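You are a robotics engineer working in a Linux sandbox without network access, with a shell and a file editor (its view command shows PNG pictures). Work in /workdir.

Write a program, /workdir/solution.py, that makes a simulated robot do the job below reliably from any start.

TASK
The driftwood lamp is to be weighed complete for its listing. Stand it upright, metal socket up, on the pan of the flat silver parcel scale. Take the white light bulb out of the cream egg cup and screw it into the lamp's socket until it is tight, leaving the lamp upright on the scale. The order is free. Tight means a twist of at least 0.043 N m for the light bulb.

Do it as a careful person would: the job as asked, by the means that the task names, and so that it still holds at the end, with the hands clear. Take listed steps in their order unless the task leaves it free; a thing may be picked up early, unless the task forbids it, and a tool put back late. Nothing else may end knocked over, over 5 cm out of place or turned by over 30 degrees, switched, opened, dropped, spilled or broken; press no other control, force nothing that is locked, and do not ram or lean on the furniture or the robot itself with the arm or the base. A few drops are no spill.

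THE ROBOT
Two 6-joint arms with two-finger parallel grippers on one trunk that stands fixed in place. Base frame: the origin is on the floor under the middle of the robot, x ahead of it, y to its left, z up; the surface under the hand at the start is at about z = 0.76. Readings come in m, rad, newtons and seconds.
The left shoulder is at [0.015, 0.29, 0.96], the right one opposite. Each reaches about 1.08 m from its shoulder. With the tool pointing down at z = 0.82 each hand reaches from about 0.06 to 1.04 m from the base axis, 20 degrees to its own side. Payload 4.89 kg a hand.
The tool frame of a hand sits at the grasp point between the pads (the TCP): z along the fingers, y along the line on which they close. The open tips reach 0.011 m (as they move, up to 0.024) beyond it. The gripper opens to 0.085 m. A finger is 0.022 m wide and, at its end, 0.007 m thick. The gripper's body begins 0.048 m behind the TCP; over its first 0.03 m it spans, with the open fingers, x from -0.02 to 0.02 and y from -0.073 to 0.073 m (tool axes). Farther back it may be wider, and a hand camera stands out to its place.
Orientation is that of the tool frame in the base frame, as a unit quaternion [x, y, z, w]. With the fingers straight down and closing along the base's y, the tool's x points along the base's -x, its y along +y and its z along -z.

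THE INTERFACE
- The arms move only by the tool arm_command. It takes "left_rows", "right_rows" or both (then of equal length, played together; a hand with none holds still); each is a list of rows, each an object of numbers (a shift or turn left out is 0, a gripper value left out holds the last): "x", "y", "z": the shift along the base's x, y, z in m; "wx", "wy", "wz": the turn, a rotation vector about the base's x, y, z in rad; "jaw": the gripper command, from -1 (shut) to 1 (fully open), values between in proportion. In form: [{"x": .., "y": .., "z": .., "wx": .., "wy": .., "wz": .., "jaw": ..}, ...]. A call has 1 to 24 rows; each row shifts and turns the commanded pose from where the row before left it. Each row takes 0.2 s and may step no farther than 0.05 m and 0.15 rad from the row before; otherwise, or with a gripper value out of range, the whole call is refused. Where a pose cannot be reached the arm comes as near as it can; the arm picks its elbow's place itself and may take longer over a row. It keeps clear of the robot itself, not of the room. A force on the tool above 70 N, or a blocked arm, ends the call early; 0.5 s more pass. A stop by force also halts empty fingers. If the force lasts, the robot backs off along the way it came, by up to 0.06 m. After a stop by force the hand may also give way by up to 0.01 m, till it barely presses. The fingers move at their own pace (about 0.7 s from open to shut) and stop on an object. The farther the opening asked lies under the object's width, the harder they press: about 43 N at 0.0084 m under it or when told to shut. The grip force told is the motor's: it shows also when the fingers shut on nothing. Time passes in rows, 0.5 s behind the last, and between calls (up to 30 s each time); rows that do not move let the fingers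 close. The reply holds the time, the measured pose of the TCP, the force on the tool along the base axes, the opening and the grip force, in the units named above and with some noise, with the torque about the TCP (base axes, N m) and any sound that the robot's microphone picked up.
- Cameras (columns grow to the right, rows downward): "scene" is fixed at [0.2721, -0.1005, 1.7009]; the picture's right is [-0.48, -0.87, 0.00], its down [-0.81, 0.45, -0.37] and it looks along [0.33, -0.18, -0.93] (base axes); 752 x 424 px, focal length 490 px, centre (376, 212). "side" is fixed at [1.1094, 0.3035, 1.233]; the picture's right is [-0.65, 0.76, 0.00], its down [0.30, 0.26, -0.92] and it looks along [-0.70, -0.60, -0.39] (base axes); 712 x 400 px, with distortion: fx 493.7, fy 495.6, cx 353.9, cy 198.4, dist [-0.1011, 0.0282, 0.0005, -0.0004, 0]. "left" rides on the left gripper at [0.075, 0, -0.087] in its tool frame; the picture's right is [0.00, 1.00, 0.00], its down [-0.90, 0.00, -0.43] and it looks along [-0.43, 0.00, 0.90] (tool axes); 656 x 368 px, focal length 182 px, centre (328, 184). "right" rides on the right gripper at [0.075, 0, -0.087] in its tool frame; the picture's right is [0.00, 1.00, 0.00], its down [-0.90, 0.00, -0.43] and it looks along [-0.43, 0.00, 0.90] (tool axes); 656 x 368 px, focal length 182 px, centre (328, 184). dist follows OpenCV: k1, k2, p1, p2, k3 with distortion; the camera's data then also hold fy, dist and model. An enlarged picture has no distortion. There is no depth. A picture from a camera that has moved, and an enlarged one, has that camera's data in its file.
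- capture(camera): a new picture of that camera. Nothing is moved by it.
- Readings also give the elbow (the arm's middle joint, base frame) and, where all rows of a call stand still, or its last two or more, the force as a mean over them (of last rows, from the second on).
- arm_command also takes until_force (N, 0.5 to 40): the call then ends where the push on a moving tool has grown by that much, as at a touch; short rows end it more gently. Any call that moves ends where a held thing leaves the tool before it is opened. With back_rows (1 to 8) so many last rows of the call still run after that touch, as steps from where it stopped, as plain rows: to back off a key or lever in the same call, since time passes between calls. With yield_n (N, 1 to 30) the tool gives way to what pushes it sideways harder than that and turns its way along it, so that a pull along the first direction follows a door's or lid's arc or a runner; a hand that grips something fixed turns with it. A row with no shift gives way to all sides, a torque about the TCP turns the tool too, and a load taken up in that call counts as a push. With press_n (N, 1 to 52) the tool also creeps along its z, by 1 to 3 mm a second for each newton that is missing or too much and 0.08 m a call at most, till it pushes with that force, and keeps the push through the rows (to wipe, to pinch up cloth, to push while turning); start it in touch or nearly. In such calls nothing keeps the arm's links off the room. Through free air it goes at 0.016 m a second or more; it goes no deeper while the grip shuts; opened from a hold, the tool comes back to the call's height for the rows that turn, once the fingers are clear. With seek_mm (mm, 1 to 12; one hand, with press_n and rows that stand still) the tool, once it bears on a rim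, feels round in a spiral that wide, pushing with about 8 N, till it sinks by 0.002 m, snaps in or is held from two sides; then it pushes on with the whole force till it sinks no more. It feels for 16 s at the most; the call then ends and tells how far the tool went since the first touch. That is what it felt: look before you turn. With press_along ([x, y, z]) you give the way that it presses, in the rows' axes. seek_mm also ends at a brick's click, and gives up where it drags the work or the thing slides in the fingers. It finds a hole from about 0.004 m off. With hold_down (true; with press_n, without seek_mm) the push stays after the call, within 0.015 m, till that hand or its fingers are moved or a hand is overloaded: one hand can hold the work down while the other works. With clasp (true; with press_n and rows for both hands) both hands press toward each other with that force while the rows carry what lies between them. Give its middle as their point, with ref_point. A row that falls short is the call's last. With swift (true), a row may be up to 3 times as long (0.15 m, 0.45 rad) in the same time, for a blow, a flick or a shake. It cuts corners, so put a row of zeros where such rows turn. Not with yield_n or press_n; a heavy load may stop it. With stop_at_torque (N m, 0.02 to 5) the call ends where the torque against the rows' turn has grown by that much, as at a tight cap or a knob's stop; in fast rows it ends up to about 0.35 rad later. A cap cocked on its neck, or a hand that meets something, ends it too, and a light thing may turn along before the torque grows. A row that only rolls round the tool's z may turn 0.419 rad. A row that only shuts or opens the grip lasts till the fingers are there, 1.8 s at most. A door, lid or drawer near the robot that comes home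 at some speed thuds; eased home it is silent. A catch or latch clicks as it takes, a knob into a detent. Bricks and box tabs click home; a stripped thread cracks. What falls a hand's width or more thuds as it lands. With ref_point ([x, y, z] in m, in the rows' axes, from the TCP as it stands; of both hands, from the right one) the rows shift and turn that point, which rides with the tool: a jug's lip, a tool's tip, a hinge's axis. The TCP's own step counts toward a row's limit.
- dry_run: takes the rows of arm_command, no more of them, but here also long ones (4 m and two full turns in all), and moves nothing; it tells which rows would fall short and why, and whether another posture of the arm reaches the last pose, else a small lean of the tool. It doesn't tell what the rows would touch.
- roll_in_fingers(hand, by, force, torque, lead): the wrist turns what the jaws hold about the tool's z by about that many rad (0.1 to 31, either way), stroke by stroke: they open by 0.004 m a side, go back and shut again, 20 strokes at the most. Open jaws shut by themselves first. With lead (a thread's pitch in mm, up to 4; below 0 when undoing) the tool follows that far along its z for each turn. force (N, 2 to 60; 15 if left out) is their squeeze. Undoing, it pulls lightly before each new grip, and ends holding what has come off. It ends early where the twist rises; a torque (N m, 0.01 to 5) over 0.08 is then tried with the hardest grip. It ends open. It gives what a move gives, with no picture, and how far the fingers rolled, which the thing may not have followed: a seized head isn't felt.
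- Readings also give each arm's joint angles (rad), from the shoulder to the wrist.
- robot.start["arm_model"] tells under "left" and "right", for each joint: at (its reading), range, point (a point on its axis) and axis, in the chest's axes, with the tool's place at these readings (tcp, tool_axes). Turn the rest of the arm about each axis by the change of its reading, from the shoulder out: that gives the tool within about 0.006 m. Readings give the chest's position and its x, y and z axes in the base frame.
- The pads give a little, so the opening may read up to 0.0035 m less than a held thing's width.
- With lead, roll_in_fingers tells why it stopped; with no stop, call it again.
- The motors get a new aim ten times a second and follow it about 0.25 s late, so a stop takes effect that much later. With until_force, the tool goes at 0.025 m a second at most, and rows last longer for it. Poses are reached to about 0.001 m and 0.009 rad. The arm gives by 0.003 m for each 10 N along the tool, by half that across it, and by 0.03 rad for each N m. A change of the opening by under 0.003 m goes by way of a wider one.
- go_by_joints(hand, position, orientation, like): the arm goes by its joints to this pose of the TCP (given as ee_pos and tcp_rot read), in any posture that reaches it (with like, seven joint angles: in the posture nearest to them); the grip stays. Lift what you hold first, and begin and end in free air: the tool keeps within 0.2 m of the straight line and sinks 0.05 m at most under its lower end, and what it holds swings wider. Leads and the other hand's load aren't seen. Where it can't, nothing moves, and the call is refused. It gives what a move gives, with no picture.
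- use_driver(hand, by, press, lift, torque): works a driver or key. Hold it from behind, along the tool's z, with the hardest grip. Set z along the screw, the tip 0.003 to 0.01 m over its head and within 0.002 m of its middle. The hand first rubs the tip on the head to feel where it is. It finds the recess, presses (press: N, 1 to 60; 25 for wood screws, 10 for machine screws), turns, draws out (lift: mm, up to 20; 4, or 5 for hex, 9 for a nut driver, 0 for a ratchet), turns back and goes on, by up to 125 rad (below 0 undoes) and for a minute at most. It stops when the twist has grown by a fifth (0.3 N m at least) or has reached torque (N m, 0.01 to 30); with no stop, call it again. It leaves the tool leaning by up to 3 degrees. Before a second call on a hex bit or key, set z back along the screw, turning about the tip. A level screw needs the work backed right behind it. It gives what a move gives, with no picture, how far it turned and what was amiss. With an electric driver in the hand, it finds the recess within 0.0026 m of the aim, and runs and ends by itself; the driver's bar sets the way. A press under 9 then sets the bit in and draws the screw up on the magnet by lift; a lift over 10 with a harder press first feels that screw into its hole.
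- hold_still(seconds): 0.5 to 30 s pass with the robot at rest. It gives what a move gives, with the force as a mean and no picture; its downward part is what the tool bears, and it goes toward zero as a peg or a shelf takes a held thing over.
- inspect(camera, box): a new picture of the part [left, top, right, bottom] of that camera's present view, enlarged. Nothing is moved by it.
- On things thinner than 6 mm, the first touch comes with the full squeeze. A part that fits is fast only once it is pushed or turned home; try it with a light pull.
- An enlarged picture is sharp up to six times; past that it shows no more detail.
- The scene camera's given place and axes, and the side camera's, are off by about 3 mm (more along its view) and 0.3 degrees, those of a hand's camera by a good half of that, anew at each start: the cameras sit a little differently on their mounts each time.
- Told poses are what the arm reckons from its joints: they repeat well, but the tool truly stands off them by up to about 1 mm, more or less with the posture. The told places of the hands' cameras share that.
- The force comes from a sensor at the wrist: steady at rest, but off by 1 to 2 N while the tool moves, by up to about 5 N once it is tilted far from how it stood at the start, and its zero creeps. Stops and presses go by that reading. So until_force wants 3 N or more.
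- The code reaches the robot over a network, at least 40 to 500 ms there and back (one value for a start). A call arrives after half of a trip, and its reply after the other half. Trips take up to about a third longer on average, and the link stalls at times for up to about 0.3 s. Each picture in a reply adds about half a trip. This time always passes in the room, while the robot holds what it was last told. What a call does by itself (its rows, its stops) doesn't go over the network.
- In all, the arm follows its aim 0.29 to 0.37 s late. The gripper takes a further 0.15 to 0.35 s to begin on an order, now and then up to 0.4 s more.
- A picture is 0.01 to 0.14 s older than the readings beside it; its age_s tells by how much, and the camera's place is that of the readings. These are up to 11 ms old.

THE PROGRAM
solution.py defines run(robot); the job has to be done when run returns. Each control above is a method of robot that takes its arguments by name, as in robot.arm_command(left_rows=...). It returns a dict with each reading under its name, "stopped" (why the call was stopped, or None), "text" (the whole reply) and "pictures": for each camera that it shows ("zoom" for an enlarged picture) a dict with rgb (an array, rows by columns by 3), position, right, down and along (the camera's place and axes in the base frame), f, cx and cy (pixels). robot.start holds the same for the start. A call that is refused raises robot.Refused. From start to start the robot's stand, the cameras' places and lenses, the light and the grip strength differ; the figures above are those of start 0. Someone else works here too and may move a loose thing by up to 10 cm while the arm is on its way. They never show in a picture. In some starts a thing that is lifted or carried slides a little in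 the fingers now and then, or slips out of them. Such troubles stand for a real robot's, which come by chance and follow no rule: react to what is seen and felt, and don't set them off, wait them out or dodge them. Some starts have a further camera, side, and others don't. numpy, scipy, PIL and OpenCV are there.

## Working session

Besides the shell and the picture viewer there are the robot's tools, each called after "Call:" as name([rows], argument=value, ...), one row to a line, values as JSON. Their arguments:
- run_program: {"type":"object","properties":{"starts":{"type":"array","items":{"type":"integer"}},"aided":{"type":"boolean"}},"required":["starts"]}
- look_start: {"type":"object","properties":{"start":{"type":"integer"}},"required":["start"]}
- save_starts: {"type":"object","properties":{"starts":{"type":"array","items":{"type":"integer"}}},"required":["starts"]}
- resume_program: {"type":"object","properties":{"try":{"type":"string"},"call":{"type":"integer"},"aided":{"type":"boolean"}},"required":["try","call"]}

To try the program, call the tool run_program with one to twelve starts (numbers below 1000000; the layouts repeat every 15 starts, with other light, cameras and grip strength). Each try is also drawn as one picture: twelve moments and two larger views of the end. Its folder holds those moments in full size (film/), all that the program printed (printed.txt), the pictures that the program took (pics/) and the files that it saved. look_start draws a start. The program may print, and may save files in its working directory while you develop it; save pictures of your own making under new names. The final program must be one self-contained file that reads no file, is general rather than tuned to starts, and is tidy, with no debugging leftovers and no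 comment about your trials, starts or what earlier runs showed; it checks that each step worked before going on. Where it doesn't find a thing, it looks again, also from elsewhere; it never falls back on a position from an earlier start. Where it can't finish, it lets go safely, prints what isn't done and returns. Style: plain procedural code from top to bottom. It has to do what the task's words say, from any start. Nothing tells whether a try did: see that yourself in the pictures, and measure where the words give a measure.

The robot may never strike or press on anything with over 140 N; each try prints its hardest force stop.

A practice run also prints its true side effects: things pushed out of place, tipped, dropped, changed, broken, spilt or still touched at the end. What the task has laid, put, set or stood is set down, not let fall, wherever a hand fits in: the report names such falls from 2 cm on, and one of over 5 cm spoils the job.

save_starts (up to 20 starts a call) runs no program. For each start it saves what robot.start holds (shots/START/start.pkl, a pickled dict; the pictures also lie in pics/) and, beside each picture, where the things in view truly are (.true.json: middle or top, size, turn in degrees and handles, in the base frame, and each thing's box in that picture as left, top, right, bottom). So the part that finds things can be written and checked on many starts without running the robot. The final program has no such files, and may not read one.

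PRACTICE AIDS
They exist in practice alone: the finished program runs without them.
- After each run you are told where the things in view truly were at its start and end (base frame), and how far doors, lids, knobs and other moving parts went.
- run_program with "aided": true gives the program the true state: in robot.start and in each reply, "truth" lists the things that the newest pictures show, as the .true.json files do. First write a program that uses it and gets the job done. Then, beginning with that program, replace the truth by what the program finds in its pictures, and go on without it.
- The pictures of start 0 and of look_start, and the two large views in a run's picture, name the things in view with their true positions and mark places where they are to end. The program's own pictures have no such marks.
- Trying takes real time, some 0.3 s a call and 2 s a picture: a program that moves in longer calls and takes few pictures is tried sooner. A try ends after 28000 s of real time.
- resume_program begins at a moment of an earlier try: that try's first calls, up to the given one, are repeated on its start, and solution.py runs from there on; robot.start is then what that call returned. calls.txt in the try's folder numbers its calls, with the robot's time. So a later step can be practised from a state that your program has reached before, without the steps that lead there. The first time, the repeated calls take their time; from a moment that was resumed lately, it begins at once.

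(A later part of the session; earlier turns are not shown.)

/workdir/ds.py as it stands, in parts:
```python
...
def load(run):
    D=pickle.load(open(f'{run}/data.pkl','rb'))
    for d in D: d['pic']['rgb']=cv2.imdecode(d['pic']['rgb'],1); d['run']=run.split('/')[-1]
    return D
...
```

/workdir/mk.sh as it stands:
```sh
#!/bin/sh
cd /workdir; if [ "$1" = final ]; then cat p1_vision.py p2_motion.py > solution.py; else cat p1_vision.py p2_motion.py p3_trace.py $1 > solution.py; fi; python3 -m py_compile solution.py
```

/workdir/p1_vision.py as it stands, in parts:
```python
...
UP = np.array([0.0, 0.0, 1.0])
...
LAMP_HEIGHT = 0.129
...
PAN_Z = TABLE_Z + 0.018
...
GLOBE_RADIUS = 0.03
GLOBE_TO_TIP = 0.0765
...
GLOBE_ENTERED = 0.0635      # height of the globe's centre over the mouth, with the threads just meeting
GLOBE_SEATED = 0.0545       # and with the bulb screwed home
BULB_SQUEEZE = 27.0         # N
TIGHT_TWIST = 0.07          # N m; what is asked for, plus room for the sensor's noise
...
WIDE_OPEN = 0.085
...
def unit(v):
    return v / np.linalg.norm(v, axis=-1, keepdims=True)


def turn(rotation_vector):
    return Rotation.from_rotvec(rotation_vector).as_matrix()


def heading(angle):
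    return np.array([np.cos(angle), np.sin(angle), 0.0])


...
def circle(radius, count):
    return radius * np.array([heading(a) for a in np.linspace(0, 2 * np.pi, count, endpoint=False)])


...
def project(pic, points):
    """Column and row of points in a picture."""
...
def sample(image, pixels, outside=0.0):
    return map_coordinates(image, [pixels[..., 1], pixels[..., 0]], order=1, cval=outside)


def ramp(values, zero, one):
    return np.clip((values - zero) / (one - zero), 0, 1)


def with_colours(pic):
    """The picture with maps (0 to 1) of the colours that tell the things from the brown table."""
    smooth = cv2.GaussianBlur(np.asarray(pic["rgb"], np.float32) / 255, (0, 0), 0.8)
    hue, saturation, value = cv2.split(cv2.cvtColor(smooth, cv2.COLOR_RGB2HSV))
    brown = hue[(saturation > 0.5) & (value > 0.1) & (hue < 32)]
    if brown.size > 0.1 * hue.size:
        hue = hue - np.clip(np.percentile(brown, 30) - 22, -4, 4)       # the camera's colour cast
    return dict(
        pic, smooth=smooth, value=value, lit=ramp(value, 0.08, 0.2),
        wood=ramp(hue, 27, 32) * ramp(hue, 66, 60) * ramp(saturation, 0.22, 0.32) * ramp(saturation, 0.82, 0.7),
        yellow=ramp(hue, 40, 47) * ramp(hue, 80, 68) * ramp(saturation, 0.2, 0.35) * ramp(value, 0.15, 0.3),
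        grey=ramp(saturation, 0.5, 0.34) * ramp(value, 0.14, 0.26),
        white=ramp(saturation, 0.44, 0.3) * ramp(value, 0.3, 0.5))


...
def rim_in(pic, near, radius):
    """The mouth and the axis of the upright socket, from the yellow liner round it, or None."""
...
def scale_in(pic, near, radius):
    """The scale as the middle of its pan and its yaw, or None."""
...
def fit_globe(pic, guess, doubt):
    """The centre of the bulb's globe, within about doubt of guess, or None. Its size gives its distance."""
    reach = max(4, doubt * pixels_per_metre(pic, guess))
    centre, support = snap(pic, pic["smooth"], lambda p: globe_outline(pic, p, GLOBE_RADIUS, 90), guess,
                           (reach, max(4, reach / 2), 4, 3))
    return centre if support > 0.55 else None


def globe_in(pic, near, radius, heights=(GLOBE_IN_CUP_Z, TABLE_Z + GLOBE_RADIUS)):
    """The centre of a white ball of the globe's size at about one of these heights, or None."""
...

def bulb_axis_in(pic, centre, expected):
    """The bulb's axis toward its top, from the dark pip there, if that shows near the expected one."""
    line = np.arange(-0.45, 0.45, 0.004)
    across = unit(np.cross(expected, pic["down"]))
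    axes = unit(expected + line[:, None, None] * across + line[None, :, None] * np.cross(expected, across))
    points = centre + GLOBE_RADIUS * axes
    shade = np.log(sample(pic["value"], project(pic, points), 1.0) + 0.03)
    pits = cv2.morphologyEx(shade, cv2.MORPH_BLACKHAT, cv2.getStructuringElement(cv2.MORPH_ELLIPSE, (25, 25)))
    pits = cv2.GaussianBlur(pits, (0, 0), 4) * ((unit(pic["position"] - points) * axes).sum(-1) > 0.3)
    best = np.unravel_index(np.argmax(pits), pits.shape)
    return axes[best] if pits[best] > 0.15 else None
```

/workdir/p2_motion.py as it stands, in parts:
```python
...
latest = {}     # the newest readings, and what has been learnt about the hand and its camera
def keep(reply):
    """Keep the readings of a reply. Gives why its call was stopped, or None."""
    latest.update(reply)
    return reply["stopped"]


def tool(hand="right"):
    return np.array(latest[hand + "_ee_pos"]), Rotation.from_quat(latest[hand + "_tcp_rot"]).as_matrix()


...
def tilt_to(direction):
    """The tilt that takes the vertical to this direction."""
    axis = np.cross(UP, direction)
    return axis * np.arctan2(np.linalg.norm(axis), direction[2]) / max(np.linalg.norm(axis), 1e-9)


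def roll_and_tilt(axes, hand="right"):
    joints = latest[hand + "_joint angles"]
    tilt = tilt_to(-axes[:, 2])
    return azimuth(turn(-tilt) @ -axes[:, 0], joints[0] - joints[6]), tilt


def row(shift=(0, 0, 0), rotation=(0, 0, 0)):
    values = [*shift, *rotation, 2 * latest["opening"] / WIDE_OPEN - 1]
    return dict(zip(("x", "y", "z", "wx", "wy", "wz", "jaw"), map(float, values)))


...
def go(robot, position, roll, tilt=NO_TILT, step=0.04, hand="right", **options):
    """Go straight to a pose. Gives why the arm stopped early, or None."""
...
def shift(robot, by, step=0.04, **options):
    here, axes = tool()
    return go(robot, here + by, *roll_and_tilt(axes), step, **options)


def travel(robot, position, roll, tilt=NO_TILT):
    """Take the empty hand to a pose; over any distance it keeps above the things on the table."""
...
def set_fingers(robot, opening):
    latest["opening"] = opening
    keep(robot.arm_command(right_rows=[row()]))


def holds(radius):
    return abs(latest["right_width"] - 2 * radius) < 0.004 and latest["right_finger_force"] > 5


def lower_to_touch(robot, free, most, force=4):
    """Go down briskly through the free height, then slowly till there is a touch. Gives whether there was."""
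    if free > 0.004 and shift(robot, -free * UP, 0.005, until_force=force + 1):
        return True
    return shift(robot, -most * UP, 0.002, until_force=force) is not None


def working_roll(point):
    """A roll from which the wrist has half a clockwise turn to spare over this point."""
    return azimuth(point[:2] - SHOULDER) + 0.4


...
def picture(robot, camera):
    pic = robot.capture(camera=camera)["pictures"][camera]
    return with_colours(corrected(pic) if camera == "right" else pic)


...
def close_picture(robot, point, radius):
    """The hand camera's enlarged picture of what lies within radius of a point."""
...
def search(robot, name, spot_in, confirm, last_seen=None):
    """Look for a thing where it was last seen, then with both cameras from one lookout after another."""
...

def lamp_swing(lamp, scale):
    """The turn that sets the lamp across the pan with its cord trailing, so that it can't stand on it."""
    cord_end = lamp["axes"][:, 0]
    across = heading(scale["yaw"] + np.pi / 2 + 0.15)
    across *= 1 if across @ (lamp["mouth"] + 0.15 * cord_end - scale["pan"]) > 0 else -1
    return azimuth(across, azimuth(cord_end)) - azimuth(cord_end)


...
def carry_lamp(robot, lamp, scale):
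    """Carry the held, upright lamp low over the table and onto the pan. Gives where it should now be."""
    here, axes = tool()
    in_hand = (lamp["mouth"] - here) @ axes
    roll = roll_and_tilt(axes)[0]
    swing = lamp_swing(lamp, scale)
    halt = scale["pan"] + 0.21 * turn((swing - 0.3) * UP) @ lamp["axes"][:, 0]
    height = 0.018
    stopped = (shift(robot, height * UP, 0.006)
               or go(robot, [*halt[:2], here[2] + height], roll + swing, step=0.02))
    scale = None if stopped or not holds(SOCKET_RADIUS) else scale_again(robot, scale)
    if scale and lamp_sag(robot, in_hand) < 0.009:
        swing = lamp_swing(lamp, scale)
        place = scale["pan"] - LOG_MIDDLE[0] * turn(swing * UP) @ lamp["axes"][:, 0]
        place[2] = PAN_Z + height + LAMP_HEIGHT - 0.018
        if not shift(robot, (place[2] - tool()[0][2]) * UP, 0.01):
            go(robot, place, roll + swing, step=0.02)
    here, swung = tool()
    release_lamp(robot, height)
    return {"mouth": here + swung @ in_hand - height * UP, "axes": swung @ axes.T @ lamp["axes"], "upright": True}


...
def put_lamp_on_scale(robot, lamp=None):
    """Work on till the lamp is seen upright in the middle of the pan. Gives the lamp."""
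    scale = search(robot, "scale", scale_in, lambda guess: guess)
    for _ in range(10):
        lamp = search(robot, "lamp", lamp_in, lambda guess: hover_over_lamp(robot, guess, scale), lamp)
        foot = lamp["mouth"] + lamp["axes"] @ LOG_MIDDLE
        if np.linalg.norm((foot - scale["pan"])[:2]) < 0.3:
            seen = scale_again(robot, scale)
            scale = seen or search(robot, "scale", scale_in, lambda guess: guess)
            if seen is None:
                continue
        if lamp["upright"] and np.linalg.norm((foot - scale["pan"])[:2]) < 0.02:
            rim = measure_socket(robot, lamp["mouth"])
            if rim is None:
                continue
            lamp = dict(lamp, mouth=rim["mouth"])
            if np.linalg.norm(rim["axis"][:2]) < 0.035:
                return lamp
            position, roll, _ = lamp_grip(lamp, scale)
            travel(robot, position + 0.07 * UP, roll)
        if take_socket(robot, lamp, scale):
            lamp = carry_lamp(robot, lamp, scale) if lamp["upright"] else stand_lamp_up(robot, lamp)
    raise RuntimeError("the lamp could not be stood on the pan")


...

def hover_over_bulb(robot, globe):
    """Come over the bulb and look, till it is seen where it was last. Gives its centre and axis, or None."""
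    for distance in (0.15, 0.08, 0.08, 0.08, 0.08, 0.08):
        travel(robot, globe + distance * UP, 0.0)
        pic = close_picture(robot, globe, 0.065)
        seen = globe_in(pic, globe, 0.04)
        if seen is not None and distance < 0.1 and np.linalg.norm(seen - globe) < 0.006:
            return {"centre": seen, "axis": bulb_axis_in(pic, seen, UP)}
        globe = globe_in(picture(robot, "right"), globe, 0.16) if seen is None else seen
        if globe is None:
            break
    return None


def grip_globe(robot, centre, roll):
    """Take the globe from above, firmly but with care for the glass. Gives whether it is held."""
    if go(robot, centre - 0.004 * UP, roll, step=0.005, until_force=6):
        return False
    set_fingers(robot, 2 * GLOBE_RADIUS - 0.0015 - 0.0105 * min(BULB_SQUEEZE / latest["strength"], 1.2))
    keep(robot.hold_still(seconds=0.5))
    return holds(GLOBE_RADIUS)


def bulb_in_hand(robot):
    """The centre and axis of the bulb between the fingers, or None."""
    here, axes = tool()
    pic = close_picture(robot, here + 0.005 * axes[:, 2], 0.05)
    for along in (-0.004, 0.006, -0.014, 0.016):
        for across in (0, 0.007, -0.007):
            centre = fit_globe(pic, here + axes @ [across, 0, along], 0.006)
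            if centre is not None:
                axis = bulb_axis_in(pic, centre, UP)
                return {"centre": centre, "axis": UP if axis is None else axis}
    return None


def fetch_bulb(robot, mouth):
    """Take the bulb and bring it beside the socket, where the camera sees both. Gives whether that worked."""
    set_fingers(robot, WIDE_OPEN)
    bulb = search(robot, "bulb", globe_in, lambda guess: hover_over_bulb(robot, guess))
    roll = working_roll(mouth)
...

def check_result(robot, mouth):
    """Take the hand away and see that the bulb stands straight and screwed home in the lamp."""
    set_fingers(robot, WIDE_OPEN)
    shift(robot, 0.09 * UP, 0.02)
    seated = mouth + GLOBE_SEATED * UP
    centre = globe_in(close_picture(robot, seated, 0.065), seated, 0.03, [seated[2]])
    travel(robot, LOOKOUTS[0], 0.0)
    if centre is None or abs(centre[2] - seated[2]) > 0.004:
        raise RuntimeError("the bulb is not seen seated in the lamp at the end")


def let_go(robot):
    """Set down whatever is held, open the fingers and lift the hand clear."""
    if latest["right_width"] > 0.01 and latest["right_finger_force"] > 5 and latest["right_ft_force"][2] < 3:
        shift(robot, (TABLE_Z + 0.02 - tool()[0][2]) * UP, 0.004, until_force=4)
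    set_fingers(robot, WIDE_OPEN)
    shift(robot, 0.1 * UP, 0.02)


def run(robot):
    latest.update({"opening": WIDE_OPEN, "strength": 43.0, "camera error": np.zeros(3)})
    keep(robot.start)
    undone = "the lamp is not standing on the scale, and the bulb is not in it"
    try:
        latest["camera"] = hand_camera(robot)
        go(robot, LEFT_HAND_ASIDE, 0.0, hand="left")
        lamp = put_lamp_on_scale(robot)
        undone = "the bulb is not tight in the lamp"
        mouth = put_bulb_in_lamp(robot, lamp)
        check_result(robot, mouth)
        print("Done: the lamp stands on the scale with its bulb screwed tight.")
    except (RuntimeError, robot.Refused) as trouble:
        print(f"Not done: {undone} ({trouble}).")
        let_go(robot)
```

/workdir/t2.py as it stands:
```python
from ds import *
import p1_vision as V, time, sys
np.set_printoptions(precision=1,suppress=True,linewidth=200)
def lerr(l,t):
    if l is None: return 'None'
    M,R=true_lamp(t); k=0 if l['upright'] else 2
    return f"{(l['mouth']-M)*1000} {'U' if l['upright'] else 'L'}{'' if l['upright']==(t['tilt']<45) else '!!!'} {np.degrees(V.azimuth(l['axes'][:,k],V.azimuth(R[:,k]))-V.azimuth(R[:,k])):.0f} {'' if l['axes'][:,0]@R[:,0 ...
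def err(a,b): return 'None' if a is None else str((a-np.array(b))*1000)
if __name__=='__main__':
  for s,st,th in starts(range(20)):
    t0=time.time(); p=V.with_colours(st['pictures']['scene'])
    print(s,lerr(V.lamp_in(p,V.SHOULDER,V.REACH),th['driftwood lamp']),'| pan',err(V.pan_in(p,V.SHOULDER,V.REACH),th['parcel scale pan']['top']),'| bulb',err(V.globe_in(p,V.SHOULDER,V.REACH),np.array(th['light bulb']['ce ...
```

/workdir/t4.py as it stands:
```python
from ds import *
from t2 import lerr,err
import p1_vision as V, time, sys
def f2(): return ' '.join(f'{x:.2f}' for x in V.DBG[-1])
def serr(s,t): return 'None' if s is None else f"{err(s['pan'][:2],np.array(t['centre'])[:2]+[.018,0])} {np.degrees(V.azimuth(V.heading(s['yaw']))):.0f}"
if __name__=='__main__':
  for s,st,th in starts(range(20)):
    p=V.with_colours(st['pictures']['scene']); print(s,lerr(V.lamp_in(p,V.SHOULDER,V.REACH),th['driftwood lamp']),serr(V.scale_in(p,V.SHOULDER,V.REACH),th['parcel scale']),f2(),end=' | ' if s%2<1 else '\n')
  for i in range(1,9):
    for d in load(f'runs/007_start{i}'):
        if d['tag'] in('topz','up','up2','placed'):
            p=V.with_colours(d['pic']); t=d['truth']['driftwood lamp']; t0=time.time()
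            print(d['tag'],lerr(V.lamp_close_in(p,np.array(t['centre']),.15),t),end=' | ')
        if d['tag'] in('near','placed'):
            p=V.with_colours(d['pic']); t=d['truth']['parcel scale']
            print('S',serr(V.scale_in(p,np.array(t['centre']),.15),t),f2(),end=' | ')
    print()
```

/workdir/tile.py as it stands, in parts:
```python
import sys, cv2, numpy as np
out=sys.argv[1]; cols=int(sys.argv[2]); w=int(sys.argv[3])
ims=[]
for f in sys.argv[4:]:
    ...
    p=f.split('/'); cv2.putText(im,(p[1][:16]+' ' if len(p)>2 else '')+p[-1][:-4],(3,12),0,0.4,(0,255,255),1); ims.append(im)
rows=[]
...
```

```bash
cd /workdir && grep -A70 -m1 fetch_bulb runs/008_start4/log.txt | cut -c1-200
```

```text
 133.3 fetch_bulb -> True @[0.6269, -0.5428, 1.0037] w0.0592 31.6 F[-0.1, -0.3, 0.5] T[0.04, 0.01, -0.01]
 134.2  bulb_in_hand -> {centre=[ 0.6276 -0.5422  1.0233] axis=[ 0.0096 -0.0143  0.9999]} @[0.6273, -0.5421, 1.0144] w0.0592 32.1 F[-0.1, -0.7, -0.3] T[0.09, 0.01, -0.01]
 136.8  bulb_in_hand -> {centre=[ 0.5579 -0.5411  1.0056] axis=[0.0021 0.006  1.    ]} @[0.558, -0.5409, 0.9965] w0.0592 31.9 F[0.5, -0.4, 1.2] T[0.06, 0.08, -0.01]
 138.1  bulb_in_hand -> {centre=[ 0.557  -0.5403  0.9918] axis=[-0.0062 -0.0058  1.    ]} @[0.5571, -0.5402, 0.9831] w0.0592 32.1 F[0.0, -0.3, 0.5] T[0.03, 0.01, 0.0]
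 142.3  lower_to_touch -> True @[0.5576, -0.5402, 0.9609] w0.0592 31.7 F[0.4, -0.7, 1.3] T[0.13, -0.01, 0.01]
 143.7  twist -> None @[0.5575, -0.5402, 0.9609] w0.0592 31.9 F[1.1, -0.9, 5.5] T[0.19, 0.06, 0.0]
 149.2  twist -> None @[0.5563, -0.5402, 0.959] w0.0592 32.1 F[0.8, -0.1, 3.1] T[0.17, 0.01, 0.01]
 149.2  bulb_in_hand -> {centre=[ 0.5572 -0.5406  0.9682] axis=[0.0021 0.0019 1.    ]} @[0.5563, -0.5402, 0.959] w0.0592 32.1 F[0.8, -0.1, 3.1] T[0.17, 0.01, 0.01]
 149.2 start_bulb -> [ 0.5572 -0.5404  0.9073]
 156.6 bulb_in_hand -> {centre=[ 0.5578 -0.5405  0.9684] axis=[0.0651 0.103  0.9925]} @[0.5566, -0.5405, 0.9576] w0.0784 0.1 F[0.0, -0.8, 0.5] T[0.1, 0.01, 0.0]
 161.1 grip_globe -> True @[0.5576, -0.5402, 0.9643] w0.0596 31.9 F[-0.6, -1.1, 0.7] T[0.12, -0.08, -0.01]
 162.5 twist -> None @[0.5577, -0.5402, 0.9642] w0.0596 32.0 F[-1.4, -0.7, 7.4] T[0.16, -0.03, 0.0]
 168.0 twist -> None @[0.5578, -0.5409, 0.9626] w0.0596 32.6 F[-0.8, 1.0, 7.2] T[0.25, 0.07, 0.01]
 175.0 bulb_in_hand -> {centre=[ 0.5593 -0.54    0.9668] axis=[0.0022 0.0059 1.    ]} @[0.5579, -0.5411, 0.9599] w0.0784 0.1 F[-0.2, -0.4, 0.6] T[0.07, -0.02, 0.01]
 178.8 grip_globe -> True @[0.5592, -0.5403, 0.963] w0.0596 26.3 F[-0.3, -0.4, 1.3] T[0.09, -0.07, -0.01]
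 180.1 twist -> None @[0.5594, -0.5401, 0.9629] w0.0596 26.3 F[-0.9, 0.1, 7.1] T[0.09, -0.04, -0.02]
 185.7 twist -> None @[0.5587, -0.5399, 0.9612] w0.0596 27.4 F[-0.5, 1.3, 5.6] T[0.13, -0.01, 0.02]
 192.8 bulb_in_hand -> {centre=[ 0.5604 -0.5395  0.965 ] axis=[0.0021 0.0019 1.    ]} @[0.559, -0.5398, 0.9589] w0.0788 0.1 F[-0.1, -0.7, 0.8] T[0.08, 0.02, -0.01]
 197.3 grip_globe -> True @[0.5601, -0.5396, 0.9612] w0.0596 31.6 F[-0.4, -0.4, 0.9] T[0.05, -0.05, -0.02]
 198.7 twist -> None @[0.5602, -0.5394, 0.9611] w0.0596 33.0 F[-1.2, 1.2, 7.5] T[-0.01, 0.01, -0.02]
 204.2 twist -> None @[0.561, -0.5389, 0.9594] w0.0596 32.2 F[-1.3, 2.4, 5.2] T[0.28, -0.04, 0.01]
 211.2 bulb_in_hand -> {centre=[ 0.5622 -0.5392  0.9631] axis=[0.002  0.0019 1.    ]} @[0.5609, -0.5397, 0.9569] w0.0784 0.0 F[0.0, -0.1, 0.8] T[0.0, 0.02, 0.0]
 215.0 grip_globe -> True @[0.5617, -0.5397, 0.9592] w0.0596 26.8 F[0.2, -0.4, 0.7] T[0.06, 0.04, -0.01]
 216.3 twist -> None @[0.5619, -0.5394, 0.959] w0.0596 26.3 F[-0.1, 0.9, 7.4] T[0.03, 0.11, -0.02]
 222.1 twist -> stopped in row 24 (right hand): the torque grew by the amount asked; the commanded pose is @[0.5626, -0.5385, 0.9574] w0.0596 26.4 F[-0.2, -0.7, 1.0] T[0.02, -0.04, -0.02]
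 229.2 bulb_in_hand -> {centre=[ 0.5636 -0.5388  0.9613] axis=[-0.0019  0.0021  1.    ]} @[0.5627, -0.5382, 0.9574] w0.0788 0.1 F[-0.3, -0.6, 0.1] T[0.08, -0.03, 0.0]
 237.8 mean_twist -> 0.0000
 241.4 grip_globe -> True @[0.5636, -0.5389, 0.9575] w0.0596 25.9 F[-0.5, 0.3, 1.6] T[0.02, -0.06, 0.0]
 242.8 twist -> None @[0.5638, -0.5386, 0.9574] w0.0596 26.5 F[-0.9, 0.2, 7.6] T[0.09, 0.0, -0.01]
 244.0  twist -> None @[0.5638, -0.5384, 0.9575] w0.0596 26.5 F[-1.7, 0.7, 10.2] T[0.08, 0.0, 0.08]
 246.1  mean_twist -> 0.0600
 247.3  twist -> None @[0.5643, -0.5385, 0.9574] w0.0596 27.2 F[-1.1, 0.3, 10.0] T[0.12, -0.01, 0.18]
 249.4  mean_twist -> 0.1450
 258.0  mean_twist -> 0.0688
 259.2  twist -> None @[0.5641, -0.5395, 0.9574] w0.0596 26.5 F[-0.1, -1.3, 9.5] T[0.01, -0.03, 0.22]
 261.3  mean_twist -> 0.1500
 270.0  mean_twist -> 0.0813
 270.0 tighten -> True
 273.3 globe_in -> [ 0.5641 -0.5393  0.9615]
```

```bash
cd /workdir && ls runs/008_start8/pics | grep png | tr '\n' ' ' | cut -c1-600; echo; ls runs/008_start1/pics | grep png | tr '\n' ' ' | cut -c1-600; grep -n -i "inspect\|capture" runs/008_start8/calls.txt | sed -n 14,26p | cut -c1-100
```

```text
000_left.png 000_right.png 000_scene.png 000_side.png 001_right.png 006_scene.png 008_scene.png 012_zoom.png 014_zoom.png 028_zoom.png 030_zoom.png 040_right.png 041_scene.png 042_zoom.png 052_zoom.png 055_zoom.png 056_right.png 060_zoom.png 063_zoom.png 068_scene.png 071_zoom.png 074_zoom.png 084_zoom.png 085_zoom.png 088_zoom.png 090_zoom.png 096_zoom.png 100_zoom.png 101_zoom.png 103_zoom.png 105_zoom.png 111_zoom.png 115_zoom.png 116_zoom.png 118_zoom.png 121_zoom.png 127_zoom.png 130_zoom.png 131_zoom.png 134_zoom.png 136_zoom.png 142_zoom.png 145_zoom.png 146_zoom.png 149_zoom.png 151_zo

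000_left.png 000_right.png 000_scene.png 000_side.png 001_right.png 005_scene.png 007_scene.png 011_zoom.png 013_zoom.png 027_zoom.png 030_zoom.png 039_right.png 040_scene.png 047_zoom.png 050_zoom.png 051_right.png 052_scene.png 056_scene.png 057_right.png 060_zoom.png 062_zoom.png 072_right.png 073_scene.png 080_zoom.png 083_zoom.png 084_right.png 092_right.png 093_scene.png 100_zoom.png 102_zoom.png 103_right.png 112_right.png 113_scene.png 120_zoom.png 122_zoom.png 123_right.png 131_right.png 132_scene.png 138_zoom.png 141_zoom.png 142_right.png 150_right.png 151_scene.png 157_zoom.png 160
47:47 84.5 s inspect
49:49 90.6 s inspect
53:53 96.2 s capture
56:56 101.2 s inspect
58:58 102.9 s inspect
66:66 120.0 s inspect
67:67 120.4 s inspect
69:69 123.1 s inspect
71:71 125.3 s inspect
76:76 133.0 s inspect
79:79 139.6 s inspect
80:80 140.0 s inspect
82:82 143.7 s inspect
```

```bash
cd /workdir && P=runs/008_start8/pics; Q=runs/008_start1/pics; python3 tile.py my/a.png 3 600 $Q/005_scene.png $Q/072_right.png $Q/073_scene.png $P/084_zoom.png $P/085_zoom.png $P/088_zoom.png $P/090_zoom.png $P/096_zoom.png $P/101_zoom.png
```

```text
(no output)
```

View /workdir/my/a.png

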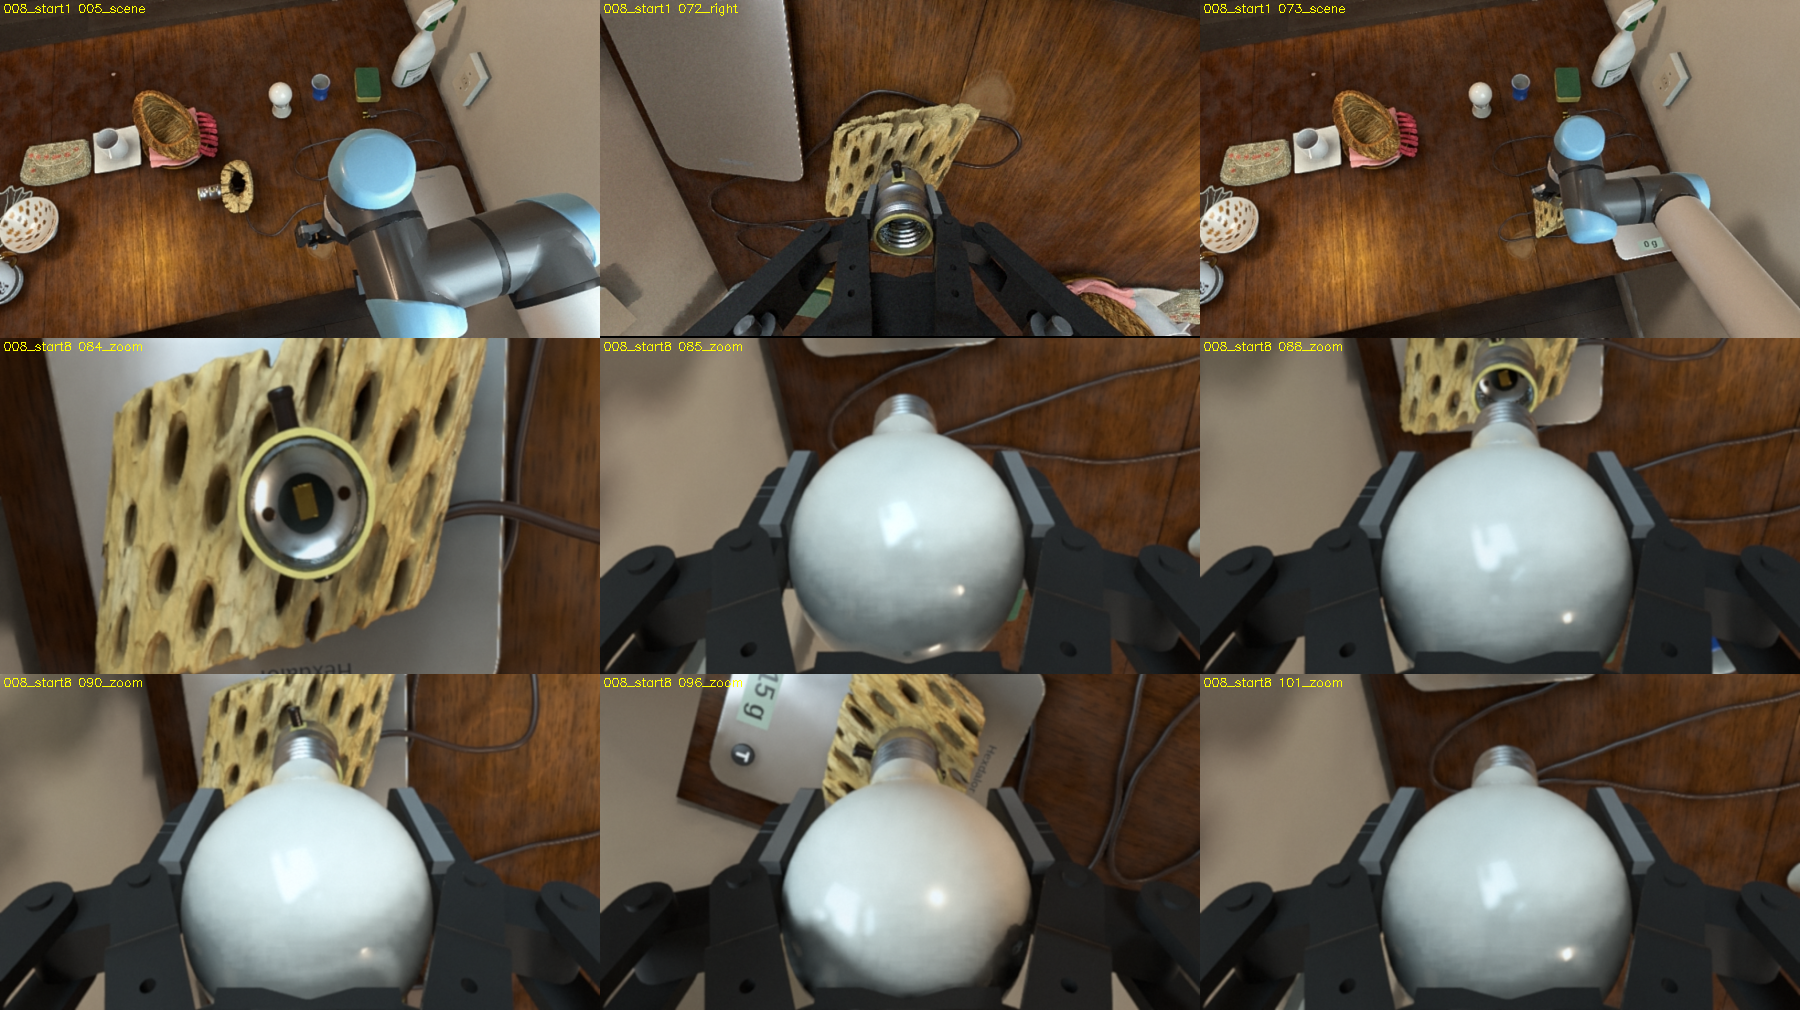

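```bash
cd /workdir && cat > t5.py <<'EOF'
from t4 import *
for i in range(1,9):
    for d in load(f'runs/007_start{i}'):
        if d['tag'] in('bheld','blift','bnear','bover','bover2','btouch'):
            t=d['truth']['light bulb']; B=np.array(t['centre'])+[0,0,.0235]
            print(d['tag'],round((B-d['pose'][0])[2]*1000,1),t['tilt'],end=' | ')
    print()
EOF
python3 t5.py; grep -h bheld runs/007_start*/printed.txt | cut -c1-60; grep -B4 -m1 fetch_bulb runs/008_start4/log.txt | cut -c1-150
```

```text
bheld 3.5 0 | blift 3.5 0 | bnear 4.2 0 | bover 3.7 0 | bover2 3.8 0 | btouch 3.9 0 | 
bheld 3.4 0 | blift 3.1 0 | bnear 3.3 0 | bover 3.4 0 | bover2 2.6 0 | btouch 3.4 0 | 
bheld 3.2 0 | blift 3.7 0 | bnear 3.3 0 | bover 4.4 0 | bover2 3.8 0 | btouch 4.1 0 | 
bheld 2.6 1 | blift 2.6 1 | bnear 3.1 1 | bover 5.2 1 | bover2 5.6 1 | btouch 5.8 1 | 
bheld 2.2 0 | blift 1.8 0 | bnear 2.3 1 | bover 1.9 1 | bover2 2.1 1 | btouch 1.9 0 | 
bheld 2.4 0 | blift 3.1 1 | bnear 3.3 0 | bover 3.2 0 | bover2 3.1 0 | btouch 3.0 0 | 
bheld 2.7 1 | blift 3.6 1 | bnear 3.3 1 | bover 3.6 2 | bover2 3.7 1 | btouch 4.0 1 | 
bheld 2.1 1 | blift 2.3 2 | bnear -9.7 0 | bover -9.7 0 | bover2 -9.2 1 | btouch -9.2 1 | 
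  bheld 94.3 [0.9002, -0.2202, 0.839] 0.0595 14.4 | drift [0
  bheld 77.9 [0.8507, -0.2199, 0.8391] 0.0597 22.8 | drift [
  bheld 76.4 [0.8498, -0.1702, 0.8393] 0.0596 24.4 | drift [
  bheld 69.8 [0.9003, -0.2204, 0.8399] 0.0596 33.0 | drift [
  bheld 83.3 [0.8496, -0.2202, 0.8403] 0.0595 14.8 | drift [
  bheld 76.5 [0.8504, -0.1703, 0.8401] 0.0596 21.7 | drift [
  bheld 78.7 [0.9002, -0.2207, 0.8398] 0.0596 11.2 | drift [
  bheld 74.6 [0.8498, -0.22, 0.8404] 0.0596 11.6 | drift [0.
 115.9   globe_in -> [ 0.9001 -0.2199  0.8427]
 117.3   globe_in -> [ 0.9001 -0.2198  0.8429]
 117.3  hover_over_bulb -> {centre=[ 0.9001 -0.2198  0.8429] axis=[0.002 0.002 1.   ]}
 125.2  grip_globe -> True @[0.9005, -0.2202, 0.8381] w0.0596 32.3 F[0.3, -0.9, 1.3] T[0.12, 0.06, 0.0]
 133.3 fetch_bulb -> True @[0.6269, -0.5428, 1.0037] w0.0592 31.6 F[-0.1, -0.3, 0.5] T[0.04, 0.01, -0.01]
```

```bash
cd /workdir && python3 - <<'EOF'
s=open('p1_vision.py').read()
def rep(a,b):
    global s
    assert s.count(a)==1,(s.count(a),a)
    s=s.replace(a,b)
rep('''        grey=ramp(saturation, 0.5, 0.34) * ramp(value, 0.14, 0.26),
        white=ramp(saturation, 0.44, 0.3) * ramp(value, 0.3, 0.5))''','''        grey=ramp(saturation, 0.5, 0.34) * ramp(value, 0.14, 0.26) * not_blue,
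        white=ramp(saturation, 0.44, 0.3) * ramp(value, 0.3, 0.5) * not_blue)''')
rep('''    return dict(
        pic, smooth''','''    not_blue = ramp(smooth[..., 2] - smooth[..., 0], 0.18, 0.1)
    return dict(
        pic, smooth''')
a=s.index('def bulb_axis_in')
s=s[:a]+'''def bulb_axis_in(pic, centre):
    """The axis of a roughly upright bulb, from the dark pip on top of its globe, or None."""
    line = np.arange(-0.5, 0.5, 0.005)
    axes = unit(np.stack([*np.meshgrid(line, line), np.ones((len(line), len(line)))], -1))
    points = centre + GLOBE_RADIUS * axes
    shade = sample(pic["value"], project(pic, points)) * ((unit(pic["position"] - points) * axes).sum(-1) > 0.15)
    darkest_around = cv2.erode(shade, cv2.circle(np.zeros((29, 29), np.uint8), (14, 14), 14, 1))
    pits = cv2.GaussianBlur(np.maximum(darkest_around - shade, 0), (0, 0), 2) / (np.percentile(shade, 75) + 0.01)
    best = np.unravel_index(np.argmax(pits), pits.shape)
    DBG.append((pits[best],))
    return axes[best] if pits[best] > 0.1 else None
DBG=[]
'''
open('p1_vision.py','w').write(s)
EOF
cat >> ds.py <<'EOF'
def loadpic(f):
    j=json.load(open(f[:-4]+'.json')); p={k:(np.array(v) if isinstance(v,list) else v) for k,v in j.items()}
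    p['rgb']=cv2.imread(f)[:,:,::-1].copy(); return p
EOF
cat runs/008_start8/pics/085_zoom.json | tr -d ' \n' | cut -c1-500; echo
cat > t5.py <<'EOF'
from t4 import *
for i in range(1,9):
    for d in load(f'runs/007_start{i}'):
        if d['tag'] in('bulb','bheld','blift','bnear','bover','btouch'):
            p=V.with_colours(d['pic']); t=d['truth']['light bulb']; B=np.array(t['centre'])+[0,0,.0235]
            c=V.fit_globe(p,B,.006)
            if c is None: print(d['tag'],'nofit',end=' | '); continue
            a=V.bulb_axis_in(p,c); print(d['tag'],None if a is None else np.degrees(a[:2]),f2(),end=' | ')
    print()
EOF
python3 t5.py
```

```text
{"position":[0.5017,-0.5428,1.0984],"right":[0.0809,0.9967,0.005],"down":[0.9002,-0.0753,0.4289],"along":[0.4278,-0.0301,-0.9033],"f":429.1,"cx":332.7,"cy":84.9,"age_s":0.04}

bulb [0. 0.] 0.50 | bheld [0.3 0. ] 0.38 | blift [ 0.  -0.3] 0.31 | bnear [ 0.  -0.3] 0.27 | bover None 0.01 | btouch None 0.03 | 
bulb [-0.3  0.3] 0.43 | bheld [0.  0.3] 0.33 | blift [-0.3  0.3] 0.26 | bnear [0.3 0.6] 0.27 | bover None 0.01 | btouch nofit | 
bulb [ 0.  -0.3] 0.48 | bheld [ 0.3 -0.3] 0.35 | blift [ 0.  -0.6] 0.26 | bnear [ 0.3 -0.6] 0.29 | bover None 0.01 | btouch None 0.02 | 
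bulb [0. 0.] 0.48 | bheld [ 0.3 -1.4] 0.33 | blift [ 0.3 -0.9] 0.24 | bnear [ 0.  -1.1] 0.27 | bover None 0.00 | btouch None 0.01 | 
bulb [ 0.  -0.3] 0.42 | bheld [ 0.3 -0.9] 0.39 | blift [ 0.3 -0.9] 0.28 | bnear [ 0.6 -1.1] 0.31 | bover None 0.01 | btouch None 0.01 | 
bulb [0. 0.] 0.43 | bheld [ 0.3 -0.3] 0.37 | blift [ 0.6 -0.6] 0.31 | bnear [ 0.3 -0.6] 0.30 | bover None 0.00 | btouch None 0.03 | 
bulb [-0.3  0. ] 0.48 | bheld [ 0.  -1.7] 0.33 | blift [ 0.  -1.7] 0.27 | bnear [ 0.  -1.4] 0.28 | bover None 0.02 | btouch nofit | 
bulb [0. 0.] 0.43 | bheld [ 0.3 -1.4] 0.32 | blift [ 0.  -1.7] 0.27 | bnear [0.3 0. ] 0.30 | bover [0.6 0. ] 0.24 | btouch [0.3 0.3] 0.33 | 
```

```bash
cd /workdir && python3 - <<'EOF'
import re
s=open('p1_vision.py').read()
s=re.sub(r"\n *DBG.append.*","",s).replace("DBG=[]\n","")
open('p1_vision.py','w').write(s)
s=open('p2_motion.py').read()
def rep(a,b,n=1):
    global s
    assert s.count(a)==n,(s.count(a),a)
    s=s.replace(a,b)
rep('''def lamp_swing(''','''def hover_over_scale(robot, scale):
    travel(robot, scale["pan"] + [0.03, 0.12, 0.28], 0.0)
    return scale_in(picture(robot, "right"), scale["pan"], 0.16)


def lamp_swing(''')
rep('search(robot, "scale", scale_in, lambda guess: guess)','search(robot, "scale", scale_in, lambda guess: hover_over_scale(robot, guess))',2)
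rep("go(robot, [*halt[:2], here[2] + height], roll + swing, step=0.02))","go(robot, [*halt[:2], here[2] + height], roll + swing - 0.5, step=0.02))")
a=s.index('def hover_over_bulb'); b=s.index('def check_result')
s=s[:a]+'''def hover_over_bulb(robot, globe):
    """Come over the bulb and look, till it is seen where it was last. Gives its globe's centre, or None."""
    for distance in (0.15, 0.08, 0.08, 0.08, 0.08, 0.08):
        travel(robot, globe + distance * UP, 0.0)
        seen = globe_in(close_picture(robot, globe, 0.065), globe, 0.04)
        if seen is not None and distance < 0.1 and np.linalg.norm(seen - globe) < 0.006:
            return seen
        globe = globe_in(picture(robot, "right"), globe, 0.16) if seen is None else seen
        if globe is None:
            break
    return None


def grip_globe(robot, centre, roll):
    """Take the globe from above, firmly but with care for the glass. Gives whether it is held."""
    if go(robot, centre, roll, step=0.005, until_force=6):
        return False
    set_fingers(robot, 2 * GLOBE_RADIUS - 0.0015 - 0.0105 * min(BULB_SQUEEZE / latest["strength"], 1.2))
    keep(robot.hold_still(seconds=0.5))
    return holds(GLOBE_RADIUS)


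def bulb_in_hand(robot):
    """The bulb between the fingers as its globe's centre and its axis (None if that doesn't show), or None."""
    here, axes = tool()
    pic = close_picture(robot, here, 0.05)
    for across in (0, 0.007, -0.007):
        for along in (0, 0.01, -0.01, 0.02):
            centre = fit_globe(pic, here + axes @ [across, 0, along], 0.006)
            if centre is not None:
                return {"centre": centre, "axis": bulb_axis_in(pic, centre)}
    return None


def fetch_bulb(robot, globe, mouth):
    """Lift the bulb and bring it beside the socket, where the camera sees both. Gives whether that worked."""
    roll = working_roll(mouth)
    halt = mouth + 0.2 * unit((globe - mouth) * [1, 1, 0])
    halt[2] = globe[2] + 0.06
    if not grip_globe(robot, globe, 0.0):
        return False
    stopped = (shift(robot, 0.06 * UP, 0.008) or go(robot, halt, roll, step=0.025)
               or go(robot, beside_socket(mouth), roll, step=0.02))
    return not stopped and holds(GLOBE_RADIUS)


def beside_socket(mouth):
    return mouth + 0.07 * heading(working_roll(mouth)) + (GLOBE_TO_TIP + 0.03) * UP


def aim_bulb(robot, target, heights):
    """Bring the held bulb upright over target, at one height after another, measuring it anew each time."""
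    for height in heights:
        bulb = bulb_in_hand(robot) if holds(GLOBE_RADIUS) else None
        if bulb is None:
            return False
        here, axes = tool()
        level = np.eye(3) if bulb["axis"] is None else turn(-tilt_to(bulb["axis"]))
        if go(robot, target + height * UP + level @ (here - bulb["centre"]), *roll_and_tilt(level @ axes), 0.015):
            return False
    return True


def twist(robot, angle, rows, centre, press, **options):
    """Turn the held bulb clockwise about the upright line through centre, and keep it pressed down."""
    return keep(robot.arm_command(
        right_rows=[row(rotation=-angle / rows * UP)] * rows, press_n=press, hold_down=True,
        ref_point=((centre - tool()[0]) * [1, 1, 0]).tolist(), **options))


def start_bulb(robot, mouth):
    """Set the held bulb into the socket and begin to turn it. Gives the socket's mouth, or None."""
    for offset in np.vstack([np.zeros((2, 3)), circle(0.0012, 4)]):
        go(robot, beside_socket(mouth), working_roll(mouth), step=0.02)
        rim = (rim_in(close_picture(robot, mouth, 0.04), mouth, 0.015)
               or rim_in(close_picture(robot, mouth, 0.07), mouth, 0.03))
        if rim is None:
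            break
        mouth = rim["mouth"]
        if not aim_bulb(robot, mouth + offset + GLOBE_TO_TIP * UP, (0.025, 0.008, 0.004)):
            break
        if lower_to_touch(robot, 0, 0.03, 3):
            leaning = np.linalg.norm(roll_and_tilt(tool()[1])[1]) > 0.06    # the wrist would swing wide
            twist(robot, 0, 3, mouth, 5)
            twist(robot, 0.3 if leaning else np.pi, 24, mouth, 5, stop_at_torque=0.08)
            go(robot, tool()[0], *roll_and_tilt(tool()[1]))
            bulb = bulb_in_hand(robot)
            centre = tool()[0] if bulb is None else bulb["centre"]
            if abs(centre[2] - mouth[2] - GLOBE_ENTERED) < 0.004:
                return mouth
        shift(robot, 0.035 * UP, 0.005)
    return None


def mean_twist(robot, count):
    readings = []
    for _ in range(count):
        keep(robot.hold_still(seconds=0.5))
        readings.append(latest["right_torque"][2])
    return np.mean(readings)


def tighten(robot, centre, zero):
    """Turn on in small steps. Gives whether the twist, measured at rest, came to that of a tight bulb."""
    for _ in range(20):
        twist(robot, 0.06, 2, centre, 10)
        if latest["right_torque"][2] - zero > 0.04 and mean_twist(robot, 4) - zero > TIGHT_TWIST:
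            return True
    return False


def screw_bulb(robot, mouth):
    """Turn the bulb in, half a turn with each new grip, till it is tight. Gives whether it stayed in."""
    roll = working_roll(mouth)
    resisted, before, trim = False, None, np.zeros(3)
    for _ in range(16):
        set_fingers(robot, 0.078)
        go(robot, tool()[0], roll)
        bulb = bulb_in_hand(robot)
        if bulb is None:
            return False
        if before is not None:      # half a turn about the wrong line moves the lamp by twice the error
            trim = np.clip(trim - (bulb["centre"] - before) * [0.5, 0.5, 0], -0.0015, 0.0015)
        before, centre = bulb["centre"], bulb["centre"] + trim
        zero = mean_twist(robot, 6) if resisted else 0.0
        if not grip_globe(robot, centre, roll):
            return False
        twist(robot, 0, 3, centre, 7)
        if not resisted:
            resisted = twist(robot, np.pi, 24, centre, 7, stop_at_torque=0.06) is not None
        elif not tighten(robot, centre, zero):
            resisted = False
        elif centre[2] - mouth[2] > GLOBE_SEATED + 0.003:
            raise RuntimeError("the bulb jammed before it was seated")
        else:
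            return True
    raise RuntimeError("the bulb did not come tight")


def put_bulb_in_lamp(robot, lamp):
    """Work on till the bulb is tight in the lamp. Gives where its globe then is."""
    for _ in range(4):
        set_fingers(robot, WIDE_OPEN)
        globe = search(robot, "bulb", globe_in, lambda guess: hover_over_bulb(robot, guess))
        mouth = start_bulb(robot, lamp["mouth"]) if fetch_bulb(robot, globe, lamp["mouth"]) else None
        if mouth is not None and screw_bulb(robot, mouth):
            return np.array([*tool()[0][:2], mouth[2] + GLOBE_SEATED])
        if holds(GLOBE_RADIUS):
            go(robot, [*globe[:2], max(tool()[0][2], globe[2] + 0.08)], 0.0, step=0.025)
            aim_bulb(robot, globe, (0.05, 0.03))
        let_go(robot)
        lamp = put_lamp_on_scale(robot, lamp)
    raise RuntimeError("the bulb could not be set into the socket")


'''+s[b:]
rep('''def check_result(robot, mouth):''','''def check_result(robot, seated):''')
rep('''    seated = mouth + GLOBE_SEATED * UP
''','')
rep('''        mouth = put_bulb_in_lamp(robot, lamp)
        check_result(robot, mouth)
''','''        check_result(robot, put_bulb_in_lamp(robot, lamp))
''')
rep('''            go(robot, tool()[0], *roll_and_tilt(tool()[1]))
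''','')
rep('''            lamp = dict(lamp, mouth=rim["mouth"])
            if np.linalg.norm(rim["axis"][:2]) < 0.035:
                return lamp
''','''            too_low = PAN_Z + LAMP_HEIGHT - rim["mouth"][2]
            if np.linalg.norm(rim["axis"][:2]) < 0.035 and abs(too_low) < 0.008:
                latest["camera error"] += too_low * UP @ tool()[1]
                return dict(lamp, mouth=rim["mouth"] + too_low * UP)
''')
open('p2_motion.py','w').write(s)
s=open('p1_vision.py').read()
rep("BULB_SQUEEZE = 27.0 ","BULB_SQUEEZE = 24.0 ")
open('p1_vision.py','w').write(s)
EOF
./mk.sh
```

```text
(no output)
```

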